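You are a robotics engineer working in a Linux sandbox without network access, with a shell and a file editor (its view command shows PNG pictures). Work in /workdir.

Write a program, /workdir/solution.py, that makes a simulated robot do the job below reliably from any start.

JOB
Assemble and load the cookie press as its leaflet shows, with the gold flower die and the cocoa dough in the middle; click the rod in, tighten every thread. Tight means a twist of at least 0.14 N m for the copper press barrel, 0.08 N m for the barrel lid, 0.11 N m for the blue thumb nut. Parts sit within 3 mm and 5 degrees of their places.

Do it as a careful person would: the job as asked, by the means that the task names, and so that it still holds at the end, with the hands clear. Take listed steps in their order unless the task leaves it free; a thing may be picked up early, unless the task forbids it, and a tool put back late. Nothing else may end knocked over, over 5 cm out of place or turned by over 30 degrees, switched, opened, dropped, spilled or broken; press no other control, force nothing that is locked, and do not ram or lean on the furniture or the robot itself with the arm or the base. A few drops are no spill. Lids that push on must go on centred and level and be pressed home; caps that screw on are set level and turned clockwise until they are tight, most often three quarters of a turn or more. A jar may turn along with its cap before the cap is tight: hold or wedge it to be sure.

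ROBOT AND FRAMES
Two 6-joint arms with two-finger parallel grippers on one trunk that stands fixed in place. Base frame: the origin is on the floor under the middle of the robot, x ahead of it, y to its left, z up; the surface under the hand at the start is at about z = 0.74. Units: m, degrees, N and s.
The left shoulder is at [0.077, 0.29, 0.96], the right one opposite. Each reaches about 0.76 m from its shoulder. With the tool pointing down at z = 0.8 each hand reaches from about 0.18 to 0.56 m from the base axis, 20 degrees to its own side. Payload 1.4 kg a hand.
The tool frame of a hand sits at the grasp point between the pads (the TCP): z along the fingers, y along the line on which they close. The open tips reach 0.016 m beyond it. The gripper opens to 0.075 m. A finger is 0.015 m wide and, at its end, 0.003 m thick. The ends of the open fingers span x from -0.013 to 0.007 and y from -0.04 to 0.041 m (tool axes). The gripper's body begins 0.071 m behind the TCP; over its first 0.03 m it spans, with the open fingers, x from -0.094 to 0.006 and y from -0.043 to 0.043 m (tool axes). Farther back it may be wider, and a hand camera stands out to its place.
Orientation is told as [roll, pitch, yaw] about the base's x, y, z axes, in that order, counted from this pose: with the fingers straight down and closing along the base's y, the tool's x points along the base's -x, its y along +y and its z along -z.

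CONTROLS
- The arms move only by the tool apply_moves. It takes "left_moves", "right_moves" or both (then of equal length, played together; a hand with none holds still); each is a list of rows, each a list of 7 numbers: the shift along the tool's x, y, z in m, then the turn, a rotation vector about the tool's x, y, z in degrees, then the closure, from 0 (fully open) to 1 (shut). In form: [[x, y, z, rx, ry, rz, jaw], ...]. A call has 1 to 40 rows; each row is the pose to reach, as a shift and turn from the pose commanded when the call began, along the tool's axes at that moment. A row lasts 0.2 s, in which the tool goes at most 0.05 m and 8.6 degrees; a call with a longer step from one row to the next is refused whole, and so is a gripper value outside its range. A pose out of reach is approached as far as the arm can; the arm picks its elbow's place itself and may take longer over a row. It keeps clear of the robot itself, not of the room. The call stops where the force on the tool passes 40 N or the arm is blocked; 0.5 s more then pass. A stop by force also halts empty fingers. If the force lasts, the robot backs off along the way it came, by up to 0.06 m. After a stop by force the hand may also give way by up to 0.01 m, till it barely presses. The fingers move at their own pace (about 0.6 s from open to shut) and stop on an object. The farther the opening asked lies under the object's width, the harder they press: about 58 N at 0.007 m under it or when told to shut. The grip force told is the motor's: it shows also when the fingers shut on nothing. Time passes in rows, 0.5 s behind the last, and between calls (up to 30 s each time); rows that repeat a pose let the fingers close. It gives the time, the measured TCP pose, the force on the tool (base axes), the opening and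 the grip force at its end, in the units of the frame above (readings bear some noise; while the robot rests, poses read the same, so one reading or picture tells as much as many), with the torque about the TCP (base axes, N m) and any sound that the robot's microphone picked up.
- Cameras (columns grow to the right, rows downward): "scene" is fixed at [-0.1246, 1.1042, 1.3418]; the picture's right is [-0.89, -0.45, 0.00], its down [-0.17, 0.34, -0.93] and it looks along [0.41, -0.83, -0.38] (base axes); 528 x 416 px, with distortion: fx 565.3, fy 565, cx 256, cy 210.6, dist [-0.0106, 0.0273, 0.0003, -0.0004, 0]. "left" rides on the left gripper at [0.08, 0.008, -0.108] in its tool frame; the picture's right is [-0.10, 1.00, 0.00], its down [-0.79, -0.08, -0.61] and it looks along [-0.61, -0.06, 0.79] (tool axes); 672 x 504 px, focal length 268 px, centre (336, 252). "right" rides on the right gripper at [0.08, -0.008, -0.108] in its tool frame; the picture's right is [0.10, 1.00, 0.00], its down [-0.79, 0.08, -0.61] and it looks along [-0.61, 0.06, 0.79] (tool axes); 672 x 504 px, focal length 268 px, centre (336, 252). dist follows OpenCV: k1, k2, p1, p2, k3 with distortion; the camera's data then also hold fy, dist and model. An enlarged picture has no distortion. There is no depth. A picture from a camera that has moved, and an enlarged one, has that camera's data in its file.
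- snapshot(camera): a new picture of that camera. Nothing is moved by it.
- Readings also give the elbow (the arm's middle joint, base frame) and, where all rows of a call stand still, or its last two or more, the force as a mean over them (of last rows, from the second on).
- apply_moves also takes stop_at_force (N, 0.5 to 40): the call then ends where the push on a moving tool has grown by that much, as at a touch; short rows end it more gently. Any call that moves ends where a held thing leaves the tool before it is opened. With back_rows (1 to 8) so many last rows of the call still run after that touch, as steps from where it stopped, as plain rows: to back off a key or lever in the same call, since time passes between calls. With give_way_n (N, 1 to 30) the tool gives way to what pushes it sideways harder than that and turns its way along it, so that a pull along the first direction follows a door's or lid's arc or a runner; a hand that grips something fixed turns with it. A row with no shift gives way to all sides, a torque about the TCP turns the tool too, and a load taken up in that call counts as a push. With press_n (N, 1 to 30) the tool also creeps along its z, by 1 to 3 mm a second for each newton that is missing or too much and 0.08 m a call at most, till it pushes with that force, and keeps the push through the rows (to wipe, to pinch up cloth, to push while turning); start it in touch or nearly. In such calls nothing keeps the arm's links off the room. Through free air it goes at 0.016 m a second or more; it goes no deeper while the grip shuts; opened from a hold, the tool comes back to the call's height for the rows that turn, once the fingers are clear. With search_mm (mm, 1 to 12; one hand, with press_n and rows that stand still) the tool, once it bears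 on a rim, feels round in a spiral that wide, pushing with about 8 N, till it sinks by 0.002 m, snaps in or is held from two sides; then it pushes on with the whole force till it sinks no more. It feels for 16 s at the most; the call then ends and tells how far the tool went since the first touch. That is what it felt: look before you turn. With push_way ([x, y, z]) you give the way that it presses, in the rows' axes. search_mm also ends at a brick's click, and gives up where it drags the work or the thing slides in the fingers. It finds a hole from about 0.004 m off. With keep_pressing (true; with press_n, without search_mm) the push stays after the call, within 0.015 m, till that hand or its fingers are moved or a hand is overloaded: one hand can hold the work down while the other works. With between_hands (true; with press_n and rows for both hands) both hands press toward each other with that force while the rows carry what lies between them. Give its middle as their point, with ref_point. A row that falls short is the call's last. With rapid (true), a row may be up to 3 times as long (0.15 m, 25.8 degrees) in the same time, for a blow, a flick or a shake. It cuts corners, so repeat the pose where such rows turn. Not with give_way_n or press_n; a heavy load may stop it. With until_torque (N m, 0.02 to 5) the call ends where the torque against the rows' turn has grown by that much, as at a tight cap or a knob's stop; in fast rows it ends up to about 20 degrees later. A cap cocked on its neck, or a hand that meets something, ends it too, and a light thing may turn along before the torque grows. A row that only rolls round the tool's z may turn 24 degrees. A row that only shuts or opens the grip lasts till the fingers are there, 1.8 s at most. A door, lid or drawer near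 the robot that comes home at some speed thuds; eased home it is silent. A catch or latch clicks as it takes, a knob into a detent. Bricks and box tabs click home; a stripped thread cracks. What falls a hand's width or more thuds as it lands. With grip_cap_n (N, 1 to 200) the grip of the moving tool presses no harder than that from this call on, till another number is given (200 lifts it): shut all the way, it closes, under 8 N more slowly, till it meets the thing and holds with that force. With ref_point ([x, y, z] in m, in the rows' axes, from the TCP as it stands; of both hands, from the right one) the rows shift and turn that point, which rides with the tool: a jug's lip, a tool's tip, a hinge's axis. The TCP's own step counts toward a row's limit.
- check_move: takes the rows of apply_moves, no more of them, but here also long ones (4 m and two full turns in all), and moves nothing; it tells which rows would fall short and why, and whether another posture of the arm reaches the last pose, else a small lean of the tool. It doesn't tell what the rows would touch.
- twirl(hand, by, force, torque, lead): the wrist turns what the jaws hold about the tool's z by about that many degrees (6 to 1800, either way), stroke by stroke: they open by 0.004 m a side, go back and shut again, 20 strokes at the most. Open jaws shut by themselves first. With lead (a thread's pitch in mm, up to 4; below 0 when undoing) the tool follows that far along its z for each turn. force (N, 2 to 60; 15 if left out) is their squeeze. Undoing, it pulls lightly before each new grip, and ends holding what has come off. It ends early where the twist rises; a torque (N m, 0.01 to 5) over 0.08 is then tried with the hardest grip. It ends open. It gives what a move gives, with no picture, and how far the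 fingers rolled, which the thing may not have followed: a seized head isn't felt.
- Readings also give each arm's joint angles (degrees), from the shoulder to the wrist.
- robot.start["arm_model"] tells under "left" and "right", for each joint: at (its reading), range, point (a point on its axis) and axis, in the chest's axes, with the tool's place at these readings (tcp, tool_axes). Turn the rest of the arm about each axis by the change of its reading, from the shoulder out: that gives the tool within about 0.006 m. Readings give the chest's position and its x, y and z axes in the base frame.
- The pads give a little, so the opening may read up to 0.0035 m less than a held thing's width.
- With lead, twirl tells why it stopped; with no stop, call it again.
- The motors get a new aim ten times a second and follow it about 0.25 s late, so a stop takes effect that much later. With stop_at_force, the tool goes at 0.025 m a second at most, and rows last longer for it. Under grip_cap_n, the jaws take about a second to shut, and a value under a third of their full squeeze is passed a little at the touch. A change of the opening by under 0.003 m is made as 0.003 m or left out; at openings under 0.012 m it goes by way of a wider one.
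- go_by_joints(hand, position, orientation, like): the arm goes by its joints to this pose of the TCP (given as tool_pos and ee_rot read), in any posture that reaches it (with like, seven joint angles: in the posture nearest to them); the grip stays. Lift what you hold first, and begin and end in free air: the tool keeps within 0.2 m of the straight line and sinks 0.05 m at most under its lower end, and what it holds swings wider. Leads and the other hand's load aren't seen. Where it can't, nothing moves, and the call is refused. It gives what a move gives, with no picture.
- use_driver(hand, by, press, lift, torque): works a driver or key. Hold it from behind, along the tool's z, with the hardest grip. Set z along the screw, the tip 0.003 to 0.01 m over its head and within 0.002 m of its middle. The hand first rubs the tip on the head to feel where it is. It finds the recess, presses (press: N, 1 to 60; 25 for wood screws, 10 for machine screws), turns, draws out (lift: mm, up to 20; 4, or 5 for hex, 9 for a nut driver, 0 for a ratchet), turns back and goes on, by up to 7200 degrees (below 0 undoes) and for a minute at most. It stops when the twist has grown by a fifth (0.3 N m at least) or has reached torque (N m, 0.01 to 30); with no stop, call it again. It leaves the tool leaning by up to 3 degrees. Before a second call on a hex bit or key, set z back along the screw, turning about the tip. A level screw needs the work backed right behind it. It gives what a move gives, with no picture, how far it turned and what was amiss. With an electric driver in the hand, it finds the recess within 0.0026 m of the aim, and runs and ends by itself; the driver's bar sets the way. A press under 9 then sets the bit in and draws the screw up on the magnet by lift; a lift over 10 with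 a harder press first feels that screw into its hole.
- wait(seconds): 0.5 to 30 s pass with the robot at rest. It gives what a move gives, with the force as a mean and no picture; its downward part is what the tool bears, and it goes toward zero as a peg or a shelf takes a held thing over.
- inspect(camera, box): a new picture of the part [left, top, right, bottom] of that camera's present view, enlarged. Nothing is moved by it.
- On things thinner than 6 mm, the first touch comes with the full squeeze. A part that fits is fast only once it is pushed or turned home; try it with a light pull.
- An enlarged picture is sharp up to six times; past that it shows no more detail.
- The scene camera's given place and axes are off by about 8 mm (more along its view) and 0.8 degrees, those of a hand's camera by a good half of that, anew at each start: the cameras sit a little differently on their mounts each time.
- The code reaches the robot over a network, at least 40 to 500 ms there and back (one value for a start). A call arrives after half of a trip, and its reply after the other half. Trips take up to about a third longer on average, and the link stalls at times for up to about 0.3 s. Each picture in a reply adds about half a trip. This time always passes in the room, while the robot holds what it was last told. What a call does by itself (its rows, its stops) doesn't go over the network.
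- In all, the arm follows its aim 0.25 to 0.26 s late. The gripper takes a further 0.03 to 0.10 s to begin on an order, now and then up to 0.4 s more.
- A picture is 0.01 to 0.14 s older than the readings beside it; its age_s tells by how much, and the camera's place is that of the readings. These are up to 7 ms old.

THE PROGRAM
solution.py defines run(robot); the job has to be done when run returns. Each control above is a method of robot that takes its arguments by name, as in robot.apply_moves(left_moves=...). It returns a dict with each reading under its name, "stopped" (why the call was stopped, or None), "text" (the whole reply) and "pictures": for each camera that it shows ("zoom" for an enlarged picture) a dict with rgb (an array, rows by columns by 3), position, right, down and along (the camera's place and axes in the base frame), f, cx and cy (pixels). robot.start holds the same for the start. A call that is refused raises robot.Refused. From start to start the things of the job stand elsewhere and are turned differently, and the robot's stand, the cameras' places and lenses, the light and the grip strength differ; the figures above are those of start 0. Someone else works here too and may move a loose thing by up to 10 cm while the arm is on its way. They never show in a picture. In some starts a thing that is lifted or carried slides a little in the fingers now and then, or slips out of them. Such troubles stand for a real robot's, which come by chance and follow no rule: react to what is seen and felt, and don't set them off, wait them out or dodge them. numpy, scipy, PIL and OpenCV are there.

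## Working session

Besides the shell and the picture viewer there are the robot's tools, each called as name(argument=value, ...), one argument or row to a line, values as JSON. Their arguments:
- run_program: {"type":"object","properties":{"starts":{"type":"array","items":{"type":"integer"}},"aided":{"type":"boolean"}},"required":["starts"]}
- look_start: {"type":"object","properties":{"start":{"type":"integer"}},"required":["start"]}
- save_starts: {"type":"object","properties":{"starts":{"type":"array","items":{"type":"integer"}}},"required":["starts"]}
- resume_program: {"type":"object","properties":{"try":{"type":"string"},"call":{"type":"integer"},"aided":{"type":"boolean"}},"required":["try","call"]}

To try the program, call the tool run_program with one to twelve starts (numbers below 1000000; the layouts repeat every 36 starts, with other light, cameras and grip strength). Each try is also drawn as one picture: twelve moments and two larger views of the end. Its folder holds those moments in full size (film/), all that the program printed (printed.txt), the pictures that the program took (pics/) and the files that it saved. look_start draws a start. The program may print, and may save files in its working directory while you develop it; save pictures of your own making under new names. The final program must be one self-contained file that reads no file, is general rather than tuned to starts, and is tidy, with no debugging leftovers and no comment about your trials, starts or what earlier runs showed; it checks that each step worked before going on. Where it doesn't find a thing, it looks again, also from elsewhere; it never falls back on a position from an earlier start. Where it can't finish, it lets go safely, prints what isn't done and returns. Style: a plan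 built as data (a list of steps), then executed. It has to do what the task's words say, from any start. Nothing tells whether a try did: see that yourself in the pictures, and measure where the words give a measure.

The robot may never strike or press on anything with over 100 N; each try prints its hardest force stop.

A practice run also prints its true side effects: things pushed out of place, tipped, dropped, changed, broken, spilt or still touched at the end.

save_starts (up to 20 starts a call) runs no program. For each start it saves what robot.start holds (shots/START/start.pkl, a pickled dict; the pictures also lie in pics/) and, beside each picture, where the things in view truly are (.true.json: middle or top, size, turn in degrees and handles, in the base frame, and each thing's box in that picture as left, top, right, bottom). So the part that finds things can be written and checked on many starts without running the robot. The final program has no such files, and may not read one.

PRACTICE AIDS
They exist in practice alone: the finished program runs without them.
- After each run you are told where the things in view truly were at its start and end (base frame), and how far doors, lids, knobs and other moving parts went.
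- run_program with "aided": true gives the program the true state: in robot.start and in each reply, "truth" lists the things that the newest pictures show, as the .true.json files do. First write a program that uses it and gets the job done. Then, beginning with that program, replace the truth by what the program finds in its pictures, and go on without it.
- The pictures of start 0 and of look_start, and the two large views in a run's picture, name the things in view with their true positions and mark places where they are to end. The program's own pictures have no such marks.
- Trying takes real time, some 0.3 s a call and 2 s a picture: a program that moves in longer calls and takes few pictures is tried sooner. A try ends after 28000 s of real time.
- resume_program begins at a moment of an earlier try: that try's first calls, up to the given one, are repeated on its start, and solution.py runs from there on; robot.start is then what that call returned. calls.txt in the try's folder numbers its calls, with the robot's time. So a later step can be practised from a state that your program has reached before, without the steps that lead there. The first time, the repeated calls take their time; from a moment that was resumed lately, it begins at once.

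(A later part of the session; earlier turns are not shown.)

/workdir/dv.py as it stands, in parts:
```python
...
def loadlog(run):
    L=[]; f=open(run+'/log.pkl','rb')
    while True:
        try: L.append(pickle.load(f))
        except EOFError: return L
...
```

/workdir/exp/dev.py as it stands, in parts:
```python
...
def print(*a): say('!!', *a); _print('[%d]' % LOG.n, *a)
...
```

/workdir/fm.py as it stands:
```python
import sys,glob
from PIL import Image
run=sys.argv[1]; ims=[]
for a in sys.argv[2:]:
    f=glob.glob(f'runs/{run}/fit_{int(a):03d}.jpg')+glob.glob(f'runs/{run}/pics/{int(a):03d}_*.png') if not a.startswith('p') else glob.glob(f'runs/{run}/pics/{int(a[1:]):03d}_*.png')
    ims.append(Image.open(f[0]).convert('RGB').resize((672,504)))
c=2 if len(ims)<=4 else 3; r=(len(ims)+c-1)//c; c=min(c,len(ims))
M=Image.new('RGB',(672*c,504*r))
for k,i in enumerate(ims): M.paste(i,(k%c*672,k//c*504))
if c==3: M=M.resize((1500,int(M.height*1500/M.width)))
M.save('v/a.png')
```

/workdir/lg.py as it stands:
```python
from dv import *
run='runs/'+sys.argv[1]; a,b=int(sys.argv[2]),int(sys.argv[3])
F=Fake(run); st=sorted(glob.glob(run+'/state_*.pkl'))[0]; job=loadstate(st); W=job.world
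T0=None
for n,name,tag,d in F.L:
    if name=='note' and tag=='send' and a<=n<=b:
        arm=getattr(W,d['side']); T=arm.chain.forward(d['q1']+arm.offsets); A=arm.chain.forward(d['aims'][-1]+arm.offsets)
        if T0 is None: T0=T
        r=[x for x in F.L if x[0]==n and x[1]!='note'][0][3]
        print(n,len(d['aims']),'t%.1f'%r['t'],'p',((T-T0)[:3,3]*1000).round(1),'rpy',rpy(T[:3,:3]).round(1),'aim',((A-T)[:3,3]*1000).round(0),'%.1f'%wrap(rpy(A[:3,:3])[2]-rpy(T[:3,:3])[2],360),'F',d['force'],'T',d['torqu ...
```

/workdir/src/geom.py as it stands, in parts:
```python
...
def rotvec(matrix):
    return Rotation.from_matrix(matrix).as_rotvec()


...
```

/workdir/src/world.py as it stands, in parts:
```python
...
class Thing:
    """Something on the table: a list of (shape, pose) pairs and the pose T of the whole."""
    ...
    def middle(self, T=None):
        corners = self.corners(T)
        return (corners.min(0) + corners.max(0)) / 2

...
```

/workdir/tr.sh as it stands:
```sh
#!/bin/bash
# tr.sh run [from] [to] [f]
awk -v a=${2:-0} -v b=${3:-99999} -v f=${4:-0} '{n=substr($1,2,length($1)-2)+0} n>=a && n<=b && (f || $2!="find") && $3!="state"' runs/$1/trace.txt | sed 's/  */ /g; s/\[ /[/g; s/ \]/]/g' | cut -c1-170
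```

```bash
cd /workdir && cat > t58.py <<'EOF'
from dv import *
import collections
S=collections.defaultdict(list)
for run in sorted(glob.glob('runs/067*')+glob.glob('runs/07*')):
    try: L=loadlog(run)
    except Exception as e: print(run,'x'); continue
    for x in L:
        if x[1]=='note' and x[2]=='find':
            d=x[3]; sp=np.array(d['spread'])
            if len(sp)==6 and abs(sp[1]-0.0006)<1e-9 and abs(sp[0]-.002)<1e-9:
                if d['T'] is None: print(run,d['n'],d['name'],'none'); continue
                th=Thing(d['name']); sh=(th.middle(d['T'])-th.middle(d['guess']))*1000; tr=np.degrees(np.linalg.norm(rotvec(d['T'][:3,:3]@d['guess'][:3,:3].T)))
                S[d['name']].append(d['support'])
                if np.linalg.norm(sh)>4 or tr>4 or d['support']<0.42 or (d['name']=='rod' and d['support']<0.8): print(run[5:],d['n'],d['name'],'sup %.2f'%d['support'],sh.round(1),'%.1f'%tr,'w %.1f'%(d['width']*1000))
for k,v in S.items(): print(k,len(v),np.percentile(v,[0,2,5,10,25,50,90]))
EOF
python3 t58.py
```

```text
067_start3 369 rod sup 0.72 [1.1 0.6 0.7] 0.6 w 9.0
067_start3 371 rod sup 0.77 [-0.2 -0.3  0.2] 0.2 w 9.0
067_start3 376 rod sup 0.76 [-0.  -0.1 -0. ] 0.1 w 9.0
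067_start3 387 rod sup 0.78 [ 0.   0.2 -0. ] 0.2 w 9.0
067_start3 392 rod sup 0.77 [ 0.1  0.2 -0. ] 0.2 w 9.0
067_start3 406 rod sup 0.78 [-0.1 -0.2  0. ] 0.2 w 9.0
067_start3 411 rod sup 0.77 [-0.  -0.1  0. ] 0.1 w 9.0
067_start3 420 rod sup 0.78 [ 0.   0.1 -0. ] 0.1 w 9.0
067_start3 424 rod sup 0.78 [0.1 0.1 0. ] 0.3 w 9.0
067_start3 441 rod sup 0.77 [-0.1 -0.1 -0. ] 0.2 w 9.0
067_start3 445 rod sup 0.78 [0.  0.1 0. ] 0.2 w 9.0
067_start3 463 rod sup 0.78 [-0.1 -0.1 -0. ] 0.2 w 9.0
067_start3 468 rod sup 0.76 [0.1 0.1 0. ] 0.2 w 9.0
067_start3 480 rod sup 0.78 [-0. -0. -0.] 0.1 w 9.0
067_start3 484 rod sup 0.78 [ 0. -0.  0.] 0.1 w 9.0
067_start3 494 rod sup 0.78 [-0. -0. -0.] 0.2 w 9.0
067_start3 499 rod sup 0.75 [ 0. -0.  0.] 0.2 w 9.0
067_start3 512 rod sup 0.78 [ 0.   0.  -0.1] 0.2 w 9.0
067_start3 517 rod sup 0.75 [0.  0.1 0. ] 0.2 w 9.0
067_start3 534 rod sup 0.78 [-0.  0. -0.] 0.2 w 9.0
067_start3 539 rod sup 0.76 [0.  0.  0.1] 0.2 w 9.0
067_start3 555 rod sup 0.78 [-0. -0. -0.] 0.2 w 9.0
067_start3 560 rod sup 0.78 [0.1 0.1 0. ] 0.3 w 9.0
067_start3 573 rod sup 0.78 [-0.1 -0.2 -0. ] 0.3 w 9.0
067_start3 578 rod sup 0.77 [ 0.1  0.2 -0. ] 0.2 w 9.0
067_start3 589 rod sup 0.78 [-0.1 -0.3  0. ] 0.2 w 9.0
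067_start3 594 rod sup 0.77 [0.1 0.1 0. ] 0.2 w 9.0
067_start3 607 rod sup 0.78 [-0.1 -0.1 -0. ] 0.2 w 9.0
067_start3 612 rod sup 0.77 [0. 0. 0.] 0.3 w 9.0
067_start5 410 rod sup 0.74 [ 0.3 -0.4  1.6] 0.9 w 9.0
067_start5 412 rod sup 0.67 [-0.3 -0.   0.8] 0.2 w 9.0
067_start5 417 rod sup 0.63 [-0.1  0.   0.4] 0.1 w 9.0
067_start6 367 rod sup 0.70 [0.3 0.2 0.6] 0.9 w 9.0
067_start6 369 rod sup 0.73 [-0.1 -0.3  0.1] 0.1 w 9.0
067_start6 373 rod sup 0.73 [ 0. -0.  0.] 0.1 w 9.0
067_start6 387 rod sup 0.74 [ 0.   0.1 -0.1] 0.2 w 9.0
067_start6 392 rod sup 0.73 [ 0. -0.  0.] 0.1 w 9.0
067_start6 623 handle sup 0.65 [3.  2.5 2.6] 1.4 w 19.3
070_start10 327 honey sup 0.87 [-0.1 -0.1 -4.7] 1.8 w 38.1
070_start10 384 rod sup 0.63 [ 1.  -0.8  0.5] 0.7 w 8.8
070_start10 386 rod sup 0.64 [-0.2  0.   0. ] 0.1 w 8.8
070_start10 390 rod sup 0.63 [-0.5  0.   1.6] 2.6 w 8.8
070_start7 347 rod sup 0.80 [ 0.  -0.4  0.4] 0.8 w 8.8
070_start7 349 rod sup 0.76 [-0.3 -0.   0. ] 0.1 w 8.8
070_start7 353 rod sup 0.73 [0.3 0.1 0. ] 0.3 w 8.8
071_start10 367 rod sup 0.63 [ 0.9 -0.8  0.5] 0.8 w 8.8
071_start10 369 rod sup 0.61 [-0.3  0.  -0. ] 0.2 w 8.8
071_start10 374 rod sup 0.62 [ 0.4 -0.   0. ] 0.4 w 8.8
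071_start11 341 rod sup 0.78 [ 0.   0.1 -0. ] 0.3 w 8.9
071_start11 345 rod sup 0.77 [-0.  -0.1  0. ] 0.1 w 8.9
071_start12 361 rod sup 0.77 [ 0.7 -0.5  0.9] 0.5 w 9.0
071_start12 363 rod sup 0.76 [-0.1  0.   0. ] 0.0 w 9.0
071_start12 368 rod sup 0.71 [-0.1  0.   0. ] 0.1 w 9.0
071_start13 341 rod sup 0.72 [ 0.7 -0.6  0.8] 1.1 w 9.0
071_start13 343 rod sup 0.72 [-0.8 -0.1  0.3] 0.3 w 9.0
071_start13 347 rod sup 0.70 [0.1 0.  0. ] 0.3 w 9.0
071_start8 415 rod sup 0.74 [ 0.2 -0.2  0.8] 0.4 w 8.9
071_start8 417 rod sup 0.70 [-0.1  0.   0. ] 0.1 w 8.9
071_start8 421 rod sup 0.68 [-0.2  0.   0. ] 0.1 w 8.9
072_start11 284 honey sup 0.88 [-0.5  0.3 -4.3] 0.8 w 37.9
072_start11 347 rod sup 0.79 [-0.  0. -0.] 0.2 w 8.9
072_start11 352 rod sup 0.75 [-0.  -0.1 -0. ] 0.1 w 8.9
072_start17 390 rod sup 0.70 [-0.1  0.   1. ] 0.9 w 9.0
072_start17 392 rod sup 0.67 [-0.3  0.2  0.1] 0.1 w 9.0
072_start17 396 rod sup 0.66 [ 0.1 -0.1  0. ] 0.2 w 9.0
072_start18 478 rod sup 0.72 [0.2 0.2 0.3] 0.5 w 8.8
072_start18 480 rod sup 0.78 [-0.1 -0.1  0. ] 0.4 w 8.7
072_start18 485 rod sup 0.72 [-0.1 -0.1  0. ] 0.1 w 8.7
072_start19 419 rod sup 0.77 [ 0.3 -0.5  0.5] 0.4 w 9.0
072_start19 421 rod sup 0.60 [-0.  0. -0.] 0.1 w 9.0
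072_start19 425 rod sup 0.65 [ 0.3  0.  -0. ] 0.3 w 9.0
072_start21 436 rod sup 0.77 [ 1.5 -0.6  1. ] 0.8 w 8.9
072_start21 438 rod sup 0.76 [ 0.2 -0.1  0. ] 0.2 w 8.9
072_start21 442 rod sup 0.74 [ 0.5 -0.2  0. ] 0.5 w 8.9
072_start21 455 rod sup 0.74 [ 0.  0. -0.] 0.1 w 8.9
072_start21 460 rod sup 0.75 [-0.  0. -0.] 0.0 w 8.9
073_start24 137 barrel sup 0.57 [-1.   4.4 -2. ] 1.1 w 47.0
073_start24 378 rod sup 0.75 [ 0.2 -0.1  0.6] 1.0 w 8.8
073_start24 380 rod sup 0.72 [-0.2  0.   0.2] 0.1 w 8.8
073_start24 384 rod sup 0.69 [ 0.2 -0.  -0.2] 0.2 w 8.8
073_start24 389 rod sup 0.70 [ 0. -0. -0.] 0.1 w 8.8
073_start25 388 rod sup 0.65 [ 0.  -0.3 -0.3] 0.6 w 8.8
073_start25 390 rod sup 0.66 [-0.  -0.  -0.1] 0.2 w 8.8
073_start25 394 rod sup 0.63 [-0.2  0.1  0.1] 0.2 w 8.8
073_start25 399 rod sup 0.62 [ 0.1 -0.  -0. ] 0.1 w 8.8
073_start25 403 rod sup 0.63 [ 0.1 -0.  -0. ] 0.0 w 8.8
073_start25 411 rod sup 0.65 [-0.2  0.1 -0. ] 0.0 w 8.8
073_start25 415 rod sup 0.63 [ 0.3 -0.1  0.1] 0.3 w 8.8
073_start25 418 rod sup 0.64 [-0.   0.  -0.1] 0.4 w 8.8
073_start26 469 rod sup 0.74 [ 0.2 -0.4  0.2] 0.5 w 8.9
073_start26 471 rod sup 0.77 [ 0. -0. -0.] 0.1 w 8.9
073_start26 475 rod sup 0.74 [ 0.4 -0.1  0. ] 0.3 w 8.9
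073_start26 478 rod sup 0.74 [-0.4  0.2 -0. ] 0.6 w 8.9
073_start26 484 rod sup 0.73 [-0. -0. -0.] 0.2 w 8.9
073_start27 81 foot sup 0.81 [ 0.2 -0.  -6.1] 0.3 w 56.3
073_start27 423 rod sup 0.67 [0.2 0.5 0.5] 0.6 w 8.7
073_start27 425 rod sup 0.67 [-0.1 -0.   0.1] 0.2 w 8.7
073_start27 430 rod sup 0.64 [-0.4  0.   0.6] 0.3 w 8.7
073_start27 433 rod sup 0.64 [-0.1 -0.   0.2] 0.1 w 8.7
073_start28 377 rod sup 0.61 [-0.5  0.3 -4.8] 0.5 w 8.1
073_start28 379 rod sup 0.71 [ 2.3 -0.6 -0.5] 0.9 w 5.9
073_start28 385 rod sup 0.75 [ 2.4 -0.7 -4.9] 0.6 w 5.9
073_start28 394 rod sup 0.70 [-0.1  0.   0.7] 2.5 w 5.9
073_start28 397 rod sup 0.78 [-0.8  0.3  1.6] 2.5 w 5.9
073_start29 403 rod sup 0.72 [ 0.3 -0.4  0.5] 1.3 w 9.0
073_start29 405 rod sup 0.62 [-1.4  0.5  0.7] 1.0 w 9.0
073_start29 409 rod sup 0.61 [ 0.9 -0.4 -0.7] 0.8 w 9.0
073_start29 412 rod sup 0.60 [-0.1  0.   0.1] 0.3 w 9.0
073_start30 365 rod sup 0.74 [-0.4 -0.3  1.1] 0.7 w 8.6
073_start30 367 rod sup 0.71 [0. 0. 0.] 0.1 w 8.6
073_start30 372 rod sup 0.75 [-0.4  0.   0.5] 0.2 w 8.6
073_start30 376 rod sup 0.74 [ 0. -0. -0.] 0.1 w 8.6
073_start30 378 rod sup 0.75 [ 0.1  0.  -0.1] 0.2 w 8.6
foot 70 [0.66 0.75 0.79 0.8  0.83 0.85 0.91]
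die 124 [0.72 0.74 0.75 0.76 0.79 0.82 0.87]
barrel 165 [0.51 0.61 0.64 0.69 0.74 0.78 0.89]
honey 204 [0.76 0.79 0.8  0.81 0.83 0.85 0.89]
cocoa 97 [0.76 0.76 0.77 0.78 0.81 0.83 0.88]
piston 102 [0.73 0.73 0.74 0.78 0.8  0.82 0.88]
rod 122 [0.6  0.61 0.62 0.63 0.7  0.74 0.85]
lid 99 [0.67 0.69 0.74 0.75 0.8  0.84 0.88]
handle 88 [0.65 0.73 0.74 0.76 0.8  0.82 0.85]
nut 98 [0.48 0.75 0.76 0.79 0.82 0.85 0.88]
```

```bash
cd /workdir && grep -H '!!' runs/067*/trace.txt runs/07*/trace.txt | grep -v "done t" | cut -c6-140 | awk -F: '{c[$1]++; if (c[$1]<=4) print}'
```

```text
067_start1/trace.txt:[109] !! insert barrel: the barrel lies the other way round
067_start2/trace.txt:[323] !! insert honey: the honey is not in the fingers
067_start2/trace.txt:[378] !! insert honey: neither hand can get at the honey
067_start2/trace.txt:[378] !! insert honey: neither hand can get at the honey
067_start2/trace.txt:[378] !! insert honey: neither hand can get at the honey
067_start3/trace.txt:[477] !! insert rod: the rod does not go in
067_start3/trace.txt:[586] !! insert rod: the rod does not go in
067_start3/trace.txt:[801] !! insert handle: the handle is not where it was
067_start3/trace.txt:[819] !! insert handle: the handle is not where it was
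067_start4/trace.txt:[306] !! insert honey: the honey is not in the fingers
067_start4/trace.txt:[320] !! insert honey: the honey is not where it was
067_start4/trace.txt:[333] !! insert honey: the honey is not where it was
067_start4/trace.txt:[346] !! insert honey: the honey is not where it was
067_start5/trace.txt:[459] !! insert lid: the left arm was stopped: stopped in row 30 (left hand): the arm was blocked (arm near the ro
067_start5/trace.txt:[473] !! insert lid: row 3 steps farther than a row can; nothing moved
067_start5/trace.txt:[475] !! insert lid: row 3 steps farther than a row can; nothing moved
067_start5/trace.txt:[475] !! insert lid: row 3 steps farther than a row can; nothing moved
067_start6/trace.txt:[576] !! insert handle: the right arm cannot reach there
067_start6/trace.txt:[579] !! insert handle: the handle is not where it was
067_start6/trace.txt:[596] !! insert handle: the right arm was stopped: stopped in row 1 (right hand): the arm was blocked (hand on som
067_start6/trace.txt:[693] !! insert handle: the handle is not in its place
070_start10/trace.txt:[301] !! insert honey: the honey is not where it was
070_start10/trace.txt:[442] !! insert lid: the left arm was stopped: out of reach
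070_start10/trace.txt:[444] !! insert lid: the left arm was stopped: out of reach
070_start10/trace.txt:[446] !! insert lid: the left arm was stopped: out of reach
070_start7/trace.txt:[53] !! stand foot: the foot is not where it was
070_start9/trace.txt:[152] !! insert barrel: the foot is not where it was
070_start9/trace.txt:[209] !! insert barrel: the foot is not where it was
070_start9/trace.txt:[266] !! insert barrel: the foot is not where it was
070_start9/trace.txt:[323] !! insert barrel: the foot is not where it was
071_start11/trace.txt:[581] !! insert lid: the lid does not go in
071_start11/trace.txt:[882] !! insert handle: the handle is not in its place
071_start11/trace.txt:[947] !! insert handle: the handle is not where it was
071_start11/trace.txt:[1012] !! insert handle: the handle is not where it was
071_start13/trace.txt:[610] !! screw nut: the other hand cannot reach the rod
071_start13/trace.txt:[611] !! screw nut: the other hand cannot reach the rod
071_start13/trace.txt:[611] !! screw nut: the other hand cannot reach the rod
071_start13/trace.txt:[611] !! screw nut: the other hand cannot reach the rod
071_start14/trace.txt:[322] !! insert honey: the honey is not between the fingers
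071_start14/trace.txt:[353] !! insert honey: the honey is not where it was
071_start14/trace.txt:[407] !! insert honey: the honey is not to be seen anywhere
071_start14/trace.txt:[460] !! insert honey: the honey is not to be seen anywhere
071_start15/trace.txt:[531] !! insert handle: the handle is not where it was
071_start15/trace.txt:[631] !! screw nut: the other hand cannot reach the rod
071_start15/trace.txt:[631] !! screw nut: the other hand cannot reach the rod
071_start15/trace.txt:[631] !! screw nut: the other hand cannot reach the rod
071_start8/trace.txt:[330] !! insert honey: the honey is not where it was
071_start9/trace.txt:[132] !! insert barrel: the left arm was stopped: stopped in row 7 (left hand): the held thing left the tool; the 
072_start11/trace.txt:[402] !! D 0.09 snap at 56.9 False
072_start11/trace.txt:[412] !! end at -1.3 False stopped in row 2 (left hand): the force on the tool passed its limit at 51 N (the read
072_start14/trace.txt:[53] !! stand foot: the foot is not where it was
072_start14/trace.txt:[176] !! insert barrel: the barrel is not in its place
072_start14/trace.txt:[243] !! insert barrel: the barrel is not where it was
072_start14/trace.txt:[310] !! insert barrel: the barrel is not where it was
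072_start16/trace.txt:[410] !! D 0.09 snap at 57.0 False
072_start16/trace.txt:[426] !! end at -1.5 False stopped in row 2 (left hand): the force on the tool passed its limit at 85 N (the read
072_start17/trace.txt:[263] !! insert cocoa: the cocoa is not where it was
072_start17/trace.txt:[447] !! D 0.13 snap at 88.2 False
072_start17/trace.txt:[450] !! end at 5.0 False stopped in row 2 (left hand): the force on the tool passed its limit at 90 N (the readi
072_start18/trace.txt:[125] !! insert barrel: the barrel is not where it was
072_start18/trace.txt:[136] !! insert barrel: the barrel is not where it was
072_start18/trace.txt:[367] !! insert honey: the honey is not where it was
072_start18/trace.txt:[534] !! D 0.09 snap at 59.9 False
072_start19/trace.txt:[261] !! insert cocoa: the cocoa is not where it was
072_start19/trace.txt:[441] !! click rod: the hand cannot get over the rod
072_start19/trace.txt:[441] !! click rod: the hand cannot get over the rod
072_start19/trace.txt:[441] !! click rod: the hand cannot get over the rod
072_start20/trace.txt:[109] !! insert die: the die is not in its place
072_start20/trace.txt:[185] !! insert die: the die is not between the fingers
072_start20/trace.txt:[263] !! insert die: the die is not between the fingers
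072_start20/trace.txt:[340] !! insert die: the die is not between the fingers
072_start21/trace.txt:[475] !! click rod: the hand cannot get over the rod
072_start21/trace.txt:[475] !! click rod: the hand cannot get over the rod
072_start21/trace.txt:[475] !! click rod: the hand cannot get over the rod
072_start21/trace.txt:[475] !! click rod: the hand cannot get over the rod
072_start22/trace.txt:[373] !! insert rod: the rod is not where it was
072_start22/trace.txt:[403] !! insert rod: the rod is not where it was
072_start22/trace.txt:[432] !! insert rod: the rod is not where it was
072_start22/trace.txt:[460] !! insert rod: the rod is not where it was
073_start23/trace.txt:[158] !! insert barrel: the foot is not where it was
073_start23/trace.txt:[217] !! insert barrel: the foot is not where it was
073_start23/trace.txt:[276] !! insert barrel: the foot is not where it was
073_start23/trace.txt:[334] !! insert barrel: the foot is not where it was
073_start26/trace.txt:[53] !! stand foot: the foot is not where it was
073_start26/trace.txt:[99] !! insert die: the left arm was stopped: stopped in row 17 (left hand): the held thing left the tool; the co
073_start26/trace.txt:[149] !! insert barrel: the barrel is not where it was
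073_start27/trace.txt:[197] !! screw barrel: the barrel is not between the fingers
073_start27/trace.txt:[477] !! click rod: the rod did not click
073_start27/trace.txt:[671] !! insert handle: the handle is not where it was
073_start28/trace.txt:[425] !! insert rod: the rod is not in its place
073_start28/trace.txt:[450] !! insert rod: the rod is not where it was
073_start28/trace.txt:[463] !! insert rod: the rod is not where it was
073_start28/trace.txt:[476] !! insert rod: the rod is not where it was
073_start29/trace.txt:[73] !! stand foot: the foot is not where it was
```

```bash
cd /workdir && ./tr.sh 073_start26 85 200 1 | head -70; echo; ./tr.sh 073_start27 170 215 1
```

```text
[85] lower from 6.0 to -9.0 reached 0.5 off [1.46 -0.64] tilt 0.2 F [-1.1 0. -1.1]
[88] find foot sup 0.80 seen 708 shift [-0.08 -0.09 0.39] turn [-0.05 0.26 0.]
[88] == step 2 insert die
[90] find die sup 0.82 seen 407 shift [0.48 1.78 2.33] turn [-0. 0.04 0.]
[94] find die sup 0.83 seen 405 shift [0.47 -0.15 -0.38] turn [0.04 0.03 0.]
[98] find die sup 0.83 seen 385 shift [0.08 0.04 0.48] turn [0.03 0.03 0.]
[98] take die left cost 3.1 lean 0 w 45.9 f 16.4 grip err [1.3 -0.02 0.95] [0.01 -0.51 0.04]
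[99] STOPPED stopped in row 17 (left hand): the held thing left the tool; the commanded pose is now the measured one
[99] !! insert die: the left arm was stopped: stopped in row 17 (left hand): the held thing left the tool; the commanded pose is now the measured one
[104] find foot sup 0.76 seen 540 shift [0.12 1.21 -0.31] turn [-0.01 -0.06 0.]
[105] find die sup 0.35 seen 264 shift [-0.82 0.93 -4.28] turn [-1.16 1.58 0.]
[106] find die sup 0.82 seen 82 shift [0.75 -0.13 -8.3] turn [-0.76 0.05 -0.]
[108] find foot sup 0.79 seen 697 shift [0.18 0.62 -0.02] turn [0.06 0.06 -0.]
[109] find die sup 0.91 seen 110 shift [0.33 0.55 -0.53] turn [0.94 -0.34 0.]
[111] find foot sup 0.85 seen 665 shift [-0.42 -2.6 -0.07] turn [-0.15 -0.02 0.]
[112] find die sup 0.95 seen 94 shift [-0.71 -1.1 0.02] turn [-0.51 0.49 -0.]
[112] in_place die False [0.69 -0.41 8.19] tilt 0.3
[122] find die sup 0.84 seen 406 shift [3.58 0.05 0.99] turn [-0.01 0.25 -0.]
[125] find die sup 0.86 seen 405 shift [0.77 1.32 -0.8] turn [-0.02 0.11 0.]
[130] find die sup 0.82 seen 394 shift [0.04 -0.08 0.44] turn [-0.08 0.09 -0.]
[130] take die left cost 3.5 lean 0 w 46.5 f 16.3 grip err [0.14 0.04 -0.37] [0.36 -0.22 -0.11]
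[132] find die sup 0.81 seen 394 shift [0. -0. 0.01] turn [0. 0.04 0.]
[133] find foot sup 0.86 seen 665 shift [0.02 1.18 -0.02] turn [0.09 0.06 -0.]
[136] find die sup 0.82 seen 394 shift [-0.08 0.06 0.13] turn [0.11 0.1 0.]
[136] find press sup 0.81 seen 319 shift [0.56 0.73 -0.32] turn [-0.02 -0.03 0.]
[136] sight die shift [0.55 0.74 -0.33] at [1.14 -0.75 40.36]
[138] find die sup 0.82 seen 394 shift [-0.01 0. 0.01] turn [0.01 -0.02 0.]
[138] find press sup 0.83 seen 309 shift [-0.02 -0.12 0.16] turn [0.01 -0.03 -0.]
[138] sight die shift [-0.04 -0.13 0.15] at [0.75 -0.46 37.21]
[141] lower from 36.3 to 30.3 reached 32.4 off [-1.44 -1.01] tilt 0.8 F [-0.8 -0.7 0.9]
[142] find die sup 0.82 seen 395 shift [-0.03 0.02 0.06] turn [-0.04 0.03 0.]
[142] find press sup 0.84 seen 322 shift [-0.25 -0.85 0.04] turn [-0. -0.02 0.]
[142] sight die shift [-0.26 -0.85 0.04] at [-0.64 -0.15 32.57]
[145] find foot sup 0.82 seen 542 shift [-0.27 -0.34 0.27] turn [0. -0.01 -0.]
[146] find die sup 0.71 seen 301 shift [-0.75 0.03 1.61] turn [-0.12 0.21 -0.]
[146] in_place die True [-0.68 -0.37 18.61] tilt 0.1
[146] == step 3 insert barrel
[148] find barrel sup 0.28 seen 659 shift [4.17 -8.6 -1.82] turn [0.03 0.05 -1.01]
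[148] find barrel sup 0.26 seen 314 shift [-7.79 0.32 -2.69] turn [-0.04 -0.06 -0.78]
[149] find barrel sup 0.28 seen 656 shift [6.63 -9.95 -1.2] turn [0.03 0.04 -1.3]
[149] find barrel sup 0.26 seen 318 shift [-7.64 -0.08 -0.31] turn [-0.04 -0.06 -0.94]
[149] !! insert barrel: the barrel is not where it was
[159] find barrel sup 0.71 seen 658 shift [3.41 1.43 1.06] turn [-0.08 -0.15 0.16]
[159] find barrel sup 0.35 seen 348 shift [4.19 1.37 1.37] turn [-0.04 -0.08 -0.19]
[161] find barrel sup 0.64 seen 843 shift [2.73 2.37 -0.09] turn [-0.02 -0.05 -0.03]
[161] find barrel sup 0.38 seen 247 shift [1.56 3.09 -2.18] turn [-0.05 -0.09 -0.15]
[169] find barrel sup 0.61 seen 844 shift [-1.68 0.61 0.65] turn [-0.15 -0.35 0.17]
[169] take barrel left cost 22.3 lean 42 w 47.5 f 56.1 grip err [1.37 0.31 1.28] [0.09 -0.37 0.22]
[171] find barrel sup 0.60 seen 840 shift [-0.03 2.91 -0.27] turn [0.07 -0.02 -0.21]
[176] lower from 29.7 to 14.7 reached 25.0 off [0.84 -0.27] tilt 88.6 F [1.2 0.7 0.6]
[179] find barrel sup 0.70 seen 648 shift [-4.89 -2.95 1.14] turn [0.01 0. 0.26]
[179] find barrel sup 0.40 seen 332 shift [-6.87 0.05 0.75] turn [0.51 -0.02 -0.02]
[182] find barrel sup 0.89 seen 408 shift [-0.05 -0.21 -0.33] turn [-0.49 0.02 0.19]
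[182] find barrel sup 0.47 seen 646 shift [-2.48 -2.51 -1.83] turn [0.41 -0.01 0.08]
[184] find barrel sup 0.88 seen 303 shift [1.35 0.65 -0.22] turn [-0.11 0. 0.33]
[184] find barrel sup 0.53 seen 731 shift [-1.13 0.49 0.89] turn [0.25 -0.01 0.2]
[190] find barrel sup 0.89 seen 316 shift [0. -1.53 0.15] turn [0.05 0.05 -0.28]
[190] take barrel left cost 14.5 lean 38 w 47.2 f 55.6 grip err [-0.47 -0.28 0.6] [-0.33 -0.47 -0.11]
[192] find barrel sup 0.90 seen 317 shift [-0.01 -0.01 0.02] turn [-0.04 0.1 0.01]
[193] find foot sup 0.95 seen 284 shift [-1.39 -0.44 -0.28] turn [0.49 0.45 -0.01]
[195] find barrel sup 0.89 seen 318 shift [-0.01 -0.03 -0.] turn [-0.1 0.22 0.04]
[195] find press sup 0.74 seen 377 shift [0.81 2.46 -1.01] turn [0.01 0.01 0.]
[195] sight barrel shift [0.82 2.46 -1.] at [-0.88 -3.39 43.72]
[199] find barrel sup 0.87 seen 317 shift [-0.01 -0.01 0.01] turn [-0.06 0.16 0.03]
[199] find press sup 0.64 seen 453 shift [-0.1 -1.27 0.32] turn [0.01 0.01 0.]
[199] sight barrel shift [-0.1 -1.27 0.33] at [0.71 0.1 35.83]

[172] twist barrel asked 230 screwed 230 result None tq [-0.1 -0.16 -0.07] F [-1.1 1.3 4.5] w 47.3
[176] find barrel sup 0.88 seen 413 shift [0.45 -0.62 0.47] turn [-0.31 0.1 -0.]
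[188] twist barrel asked 230 screwed 459 result None tq [-0.03 0.05 -0.04] F [-1.4 0.1 6.1] w 46.9
[192] find barrel sup 0.89 seen 418 shift [0.1 1.06 -0.14] turn [-0.4 0.2 -0.]
[197] !! screw barrel: the barrel is not between the fingers
[209] find foot sup 0.76 seen 442 shift [1.08 0.74 -0.21] turn [-0.25 0.11 0.]
[210] find barrel sup 0.86 seen 447 shift [-1.42 0.61 -0.44] turn [-0.3 0.27 0.]
[210] level barrel 26.4 tilt 0.4
[213] find barrel sup 0.88 seen 412 shift [0.75 -0.87 0.33] turn [-0.2 -0.17 0.]
```

```bash
cd /workdir && python3 lg.py 073_start27 188 200 | cut -c1-200; ./tr.sh 071_start9 115 190 | head -30; python3 lg.py 071_start9 126 136 | cut -c1-200; ./tr.sh 073_start27 440 500 | awk 'NR<4 || NR>30'; python3 lg.py 073_start27 470 480 | cut -c1-200
```

```text
188 1 t308.5 p [0. 0. 0.] rpy [  -0.1    0.2 -121.8] aim [-11.  -2. -12.] 0.1 F [-1.4  0.1  6.1] T [-0.03  0.05 -0.04] w46.9 
189 1 t309.3 p [0.8 0.6 0.7] rpy [   0.1    0.4 -121.7] aim [-2.  0. -2.] -0.2 F [ 2.  -1.2  2.5] T [-0.05  0.06 -0.01] w46.9 
190 2 t310.5 p [0.8 1.  0.7] rpy [   0.1    0.3 -121.7] aim [-2. -0. -2.] -0.2 F [ 0.06 -0.15  0.66] T [ 0.02  0.01 -0.01] w63.9 
191 14 t313.9 p [-0.2 -1.   2.9] rpy [ -0.1   0.1 103. ] aim [-1.  2.  1.] 0.5 F [ 1.4  0.8 -0.1] T [ 0.01 -0.01 -0.01] w63.9 
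193 1 t314.9 p [-1.3  0.5  1.5] rpy [  0.1   0.  103.3] aim [1. 2. 0.] 0.4 F [ 0.6 -1.3  0.5] T [0.02 0.01 0.04] w63.9 
194 1 t315.7 p [1.1 1.2 0.9] rpy [ -0.4   0.5 103.5] aim [-1.  1.  0.] 0.3 F [ 2.4 -0.1  0.2] T [0.02 0.05 0.01] w63.9 
195 1 t316.5 p [-1.2  0.7 -0.8] rpy [ -0.1   0.3 103.4] aim [-1.  2.  1.] 0.1 F [1.5 0.1 0.1] T [-0.01  0.    0.04] w63.9 
196 2 t317.9 p [-0.3  0.7 -0.7] rpy [ -0.3   0.4 103.4] aim [-1.  2.  1.] 0.1 F [1.01 0.11 0.28] T [0.01 0.05 0.01] w51.5 
197 2 t319.1 p [-0.3  0.9 -0.7] rpy [ -0.3   0.4 103.4] aim [-1.  1.  1.] 0.1 F [ 1.01 -0.25  0.21] T [0.02 0.04 0.01] w63.6 
198 4 t320.5 p [-4.1  1.  21.7] rpy [ -0.    0.3 103.4] aim [3. 1. 6.] 0.0 F [-0.7  0.1 -2.4] T [-0.02 -0.05  0.  ] w63.6 
200 49 t331.5 p [121.9 117.   15.4] rpy [ -7.5 -14.  -67.3] aim [ 1.  2. -4.] -0.0 F [-1.1 -0.6 -1.1] T [ 0.05 -0.02  0.01] w74.5 
[116] lower from 29.7 to 14.7 reached 24.1 off [2.4 1.18] tilt 88.5 F [2.8 -1.3 0.4]
[132] STOPPED stopped in row 7 (left hand): the held thing left the tool; the commanded pose is now the measured one
[132] !! insert barrel: the left arm was stopped: stopped in row 7 (left hand): the held thing left the tool; the commanded pose is now the measured one
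[155] take barrel left cost 14.6 lean 38 w 47.1 f 50.6 grip err [1.6 0.12 -2.16] [0.17 0.33 -0.63]
[168] lower from 36.9 to 25.4 reached 32.6 off [-0.07 0.04] tilt 0.3 F [0.3 0.3 -2.1]
[172] in_place barrel True [0.47 0.77 31.1] tilt 0.3
[172] == step 4 screw barrel
[175] level barrel 30.4 tilt 0.4
[189] twist barrel asked 230 screwed 230 result None tq [0.07 -0.03 0.05] F [0.3 -0.6 1.6] w 47.1
126 1 t238.1 p [0. 0. 0.] rpy [   0.2  -38.9 -109.4] aim [-1. -1.  0.] 0.2 F [1.9 0.3 0.1] T [0.03 0.01 0.02] w63.5 
128 1 t239.4 p [ 0.2  0.2 -0.5] rpy [   0.3  -38.9 -109.4] aim [ 0. -1.  0.] -0.3 F [ 0.3 -0.3  0.7] T [0.03 0.03 0.04] w63.5 
129 1 t240.2 p [ 0.5 -0.  -0.3] rpy [   0.5  -39.4 -109.3] aim [0. 0. 1.] 0.4 F [ 1.6 -0.3  0.2] T [0.03 0.03 0.03] w63.5 
130 1 t241.2 p [ 0.2 -0.4 -0.4] rpy [   0.5  -39.4 -109.3] aim [ 0.  1. -0.] 0.1 F [ 1.1 -0.1 -0.1] T [ 0.02 -0.01 -0.03] w63.5 
131 2 t242.4 p [ 0.5 -0.1 -0.4] rpy [   0.5  -39.4 -109.4] aim [-0.  0. -0.] 0.2 F [-0.95 -0.22 -0.05] T [-0.03 -0.01  0.02] w47.1 
132 8 t244.6 p [-0.9 -0.6 44.2] rpy [   0.1  -39.7 -109.1] aim [ 5.  0. 12.] -0.9 F [-1.5  0.6 -0.6] T [-0.01 -0.02  0.01] w0.0 
133 1 t245.4 p [-1.1 -1.  43.8] rpy [   0.1  -39.7 -109.2] aim [ 0.  1. -0.] 0.3 F [-0.08  0.01 -0.15] T [ 0.01 -0.02 -0.02] w0.0 
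134 2 t246.8 p [-1.3 -1.  43.9] rpy [   0.   -39.7 -109.1] aim [ 0.  1. -0.] 0.2 F [-0.88 -0.01 -0.01] T [ 0.03 -0.03  0.03] w64.2 
136 49 t257.9 p [ 19.7  14.7 137.1] rpy [-0.4 -0.4 44.9] aim [ 2. -1. -5.] 0.3 F [-3.4  1.  -1.2] T [-0.02  0.01 -0.01] w75.0 
[442] lower from 139.1 to 124.1 reached 125.7 off [-0.53 0.24] tilt 0.6 F [0.3 0.1 -0.8]
[446] in_place rod True [-0.24 0.47 122.4] tilt 0.5
[446] == step 10 click rod
[484] flick aim z 69.5
[485] flick aim z 69.0
[486] flick aim z 68.5
[487] flick aim z 68.0
[488] flick aim z 67.5
[489] flick aim z 67.0
[490] flick aim z 66.5
[491] flick aim z 66.0
[492] flick aim z 65.5
[493] flick aim z 65.0
[494] flick aim z 64.5
[495] flick aim z 64.0
[496] flick aim z 63.5
[497] flick aim z 63.0
[498] flick aim z 62.5
[499] flick aim z 62.0
[500] flick aim z 61.5
470 2 t634.3 p [0. 0. 0.] rpy [-0.1 -0.5 -0.1] aim [-0. -1.  0.] 0.1 F [ 0.9 -0.9 -0.8] T [-0.01 -0.07 -0.01] w49.6 
471 2 t635.3 p [-2.1 -2.6 -2.2] rpy [-0.1 -0.5 -0.2] aim [2. 1. 2.] 0.2 F [-0.3  0.3 -0.2] T [ 0.   -0.08 -0.03] w49.6 
472 2 t636.3 p [ 2.7 -2.2 -7.6] rpy [-0.1 -0.4  0. ] aim [-3.  1.  7.] -0.0 F [ 0.3  0.5 -1.4] T [ 0.01 -0.07  0.  ] w49.6 
473 2 t637.3 p [ 3.2 -3.3 -1.1] rpy [-0.1 -0.7 -0.2] aim [-3.  2. -0.] 0.2 F [-0.1  0.3 -1. ] T [-0.01 -0.05 -0.06] w49.6 
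474 2 t638.3 p [-5.1 -4.7 -5.1] rpy [-0.1 -0.7 -0.1] aim [5. 4. 3.] 0.1 F [-0.5 -0.5  0.3] T [ 0.   -0.11  0.  ] w49.6 
475 2 t639.3 p [ 1.6 -4.  -7. ] rpy [-0.1 -0.6  0. ] aim [-2.  3.  5.] -0.0 F [-0.2 -0.7 -1.1] T [-0.03 -0.06 -0.01] w49.6 
476 2 t640.4 p [  8.5  -5.8 -58.4] rpy [-0.2 -2.1  0. ] aim [-9.  5. 56.] -0.0 F [0.  0.1 3.2] T [ 0.09 -0.05 -0.01] w49.6 
477 12 t643.4 p [ 6.5 -5.2 26.4] rpy [-0.1 -1.9  0. ] aim [ 2. -0.  7.] 0.1 F [-0.4  0.5 -0.9] T [ 0.   -0.03  0.  ] w49.6 
479 3 t645.4 p [-1.5 -1.3  8. ] rpy [-0.  -0.2  0.3] aim [-0.  1.  2.] -0.4 F [ 3.1 -1.3  0.8] T [0.05 0.04 0.05] w49.6 
```

```bash
cd /workdir && ./tr.sh 073_start23 118 160 1; python3 fm.py 073_start23 133 134 137 141 145 148
```

```text
[118] lower from 29.7 to 14.7 reached 25.6 off [1.04 -0.3] tilt 88.7 F [-4.5 -0.5 -0.2]
[121] find barrel sup 0.77 seen 527 shift [-1.08 2.12 1.3] turn [-0. 0.01 0.36]
[121] find barrel sup 0.51 seen 560 shift [-1.08 2.22 -0.5] turn [-0.16 0.28 0.36]
[123] find barrel sup 0.93 seen 368 shift [4.07 -1.73 -1.62] turn [0.15 -0.25 -0.12]
[123] find barrel sup 0.41 seen 683 shift [5.45 -0.81 -1.45] turn [-0.08 0.14 -0.04]
[125] find barrel sup 0.78 seen 294 shift [0.07 -0.05 -0.86] turn [0.06 -0.1 0.37]
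[125] find barrel sup 0.58 seen 608 shift [0.39 -0.02 0.83] turn [-0.08 0.13 -0.02]
[132] find barrel sup 0.80 seen 294 shift [0.57 0.71 -0.26] turn [-0.06 0.16 0.14]
[132] take barrel left cost 12.7 lean 48 w 47.0 f 55.3 grip err [-1.98 0.73 -0.15] [0.44 -0.03 0.48]
[134] find barrel sup 0.79 seen 294 shift [-0.01 -0. 0.01] turn [0.02 -0.01 0.]
[135] find foot sup 0.99 seen 158 shift [-1.14 -0.16 1.3] turn [-0.42 0.32 0.]
[137] find barrel sup 0.78 seen 292 shift [0.01 -0.01 -0.03] turn [-0.02 0.01 -0.]
[137] find press sup 0.59 seen 352 shift [0.63 -1.68 -0.75] turn [0. -0. -0.]
[137] sight barrel shift [0.63 -1.69 -0.75] at [1.53 4.13 43.7]
[139] find barrel sup 0.79 seen 294 shift [0.01 0.01 0.01] turn [0.19 -0.13 0.01]
[139] find press sup 0.57 seen 308 shift [-0.06 -0.02 1.37] turn [0. -0. -0.]
[139] sight barrel shift [-0.06 -0.02 1.37] at [0.75 2.03 35.31]
[143] find barrel sup 0.79 seen 294 shift [0.02 0.01 0.] turn [0.11 -0.16 0.02]
[143] find press sup 0.64 seen 308 shift [-0.27 0.57 1.38] turn [0. 0. -0.]
[143] sight barrel shift [-0.27 0.57 1.38] at [1.15 0.83 35.68]
[149] lower from 39.4 to 27.9 reached 32.8 off [2.04 -0.3] tilt 0.3 F [1.1 1.2 -1.1]
[150] find barrel sup 0.78 seen 293 shift [0.21 -0.05 -0.11] turn [0.12 0.12 -0.02]
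[150] find press sup 0.50 seen 267 shift [3.11 0.83 1.67] turn [-0.02 -0.01 0.]
[150] sight barrel shift [0. 0. 0.] at [2.44 1.12 29.38]
[151] find foot sup 0.53 seen 61 shift [5.5 -3.39 -1.94] turn [0.04 -0.08 0.]
[152] find foot sup 0.28 seen 56 shift [3.03 -4.89 0.91] turn [-0.01 -0.05 0.]
[154] find foot sup 0.39 seen 78 shift [-1.2 -0.01 -0.45] turn [-0.02 -0.08 0.]
[154] find foot sup 0.25 seen 205 shift [-0.5 0.02 -0.2] turn [0.2 0.33 0.]
[154] caught False
[156] find barrel sup 0.77 seen 294 shift [-0.01 0.01 0.02] turn [-0.03 0.03 -0.]
[157] find foot sup 0.00 seen 157 shift [1.08 -0.21 0.18] turn [-0. 0. -0.]
[158] find foot sup 0.01 seen 158 shift [-0.98 -2.38 0.05] turn [0. 0. -0.]
[158] !! insert barrel: the foot is not where it wasTraceback (most recent call last):
  File "/workdir/fm.py", line 6, in <module>
    ims.append(Image.open(f[0]).convert('RGB').resize((672,504)))
                          ~^^^
IndexError: list index out of range
```

```bash
cd /workdir && ./tr.sh 073_start27 446 530 | grep -v "^\[4[89]" | cut -c1-330 | tail -48; grep STOPPED runs/073_start27/trace.txt
```

```text
[446] in_place rod True [-0.24 0.47 122.4] tilt 0.5
[446] == step 10 click rod
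[452] flick aim z 70.9
[453] flick aim z 70.4
[454] flick aim z 69.9
[455] flick aim z 69.4
[456] flick aim z 68.9
[457] flick aim z 68.4
[458] flick aim z 67.9
[459] flick aim z 67.4
[460] flick aim z 66.9
[461] flick aim z 66.4
[462] flick aim z 65.9
[463] flick aim z 65.4
[464] flick aim z 64.9
[465] flick aim z 64.4
[466] flick aim z 63.9
[467] flick aim z 63.4
[468] flick aim z 62.9
[469] flick aim z 62.4
[470] flick aim z 61.9
[471] flick aim z 61.4
[472] flick aim z 60.9
[473] flick aim z 60.4
[474] flick aim z 59.9
[475] flick aim z 59.4
[476] STOPPED stopped in row 2 (left hand): the force on the tool passed its limit at 75 N (the readings are from after the stop); the commanded pose is now the measured 
[476] flick aim z 3.9
[477] !! click rod: the rod did not click
[500] flick aim z 61.5
[501] flick aim z 60.9
[502] flick aim z 60.4
[503] flick aim z 59.9
[504] flick aim z 59.4
[505] HEARD heard: snap
[505] flick aim z 58.9
[506] == step 11 insert lid
[516] take lid left cost 2.8 lean 10 w 55.9 f 29.2 grip err [0.54 0. -0.35] [0.19 -0.23 0.02]
[523] sight lid shift [-0.1 -0.71 0.04] at [0.08 1.94 204.37]
[525] sight lid shift [0.09 -1.85 -0.21] at [0.12 1.88 204.22]
[528] sight lid shift [-0.07 0.55 0.18] at [-0.22 0.28 204.43]
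[476]   STOPPED stopped in row 2 (left hand): the force on the tool passed its limit at 75 N (the readings are from after the stop); the commanded pose is now the measured one
```

```bash
cd /workdir && python3 fm.py 073_start23 134 135 137 143 150 151
```

```text
(no output)
```

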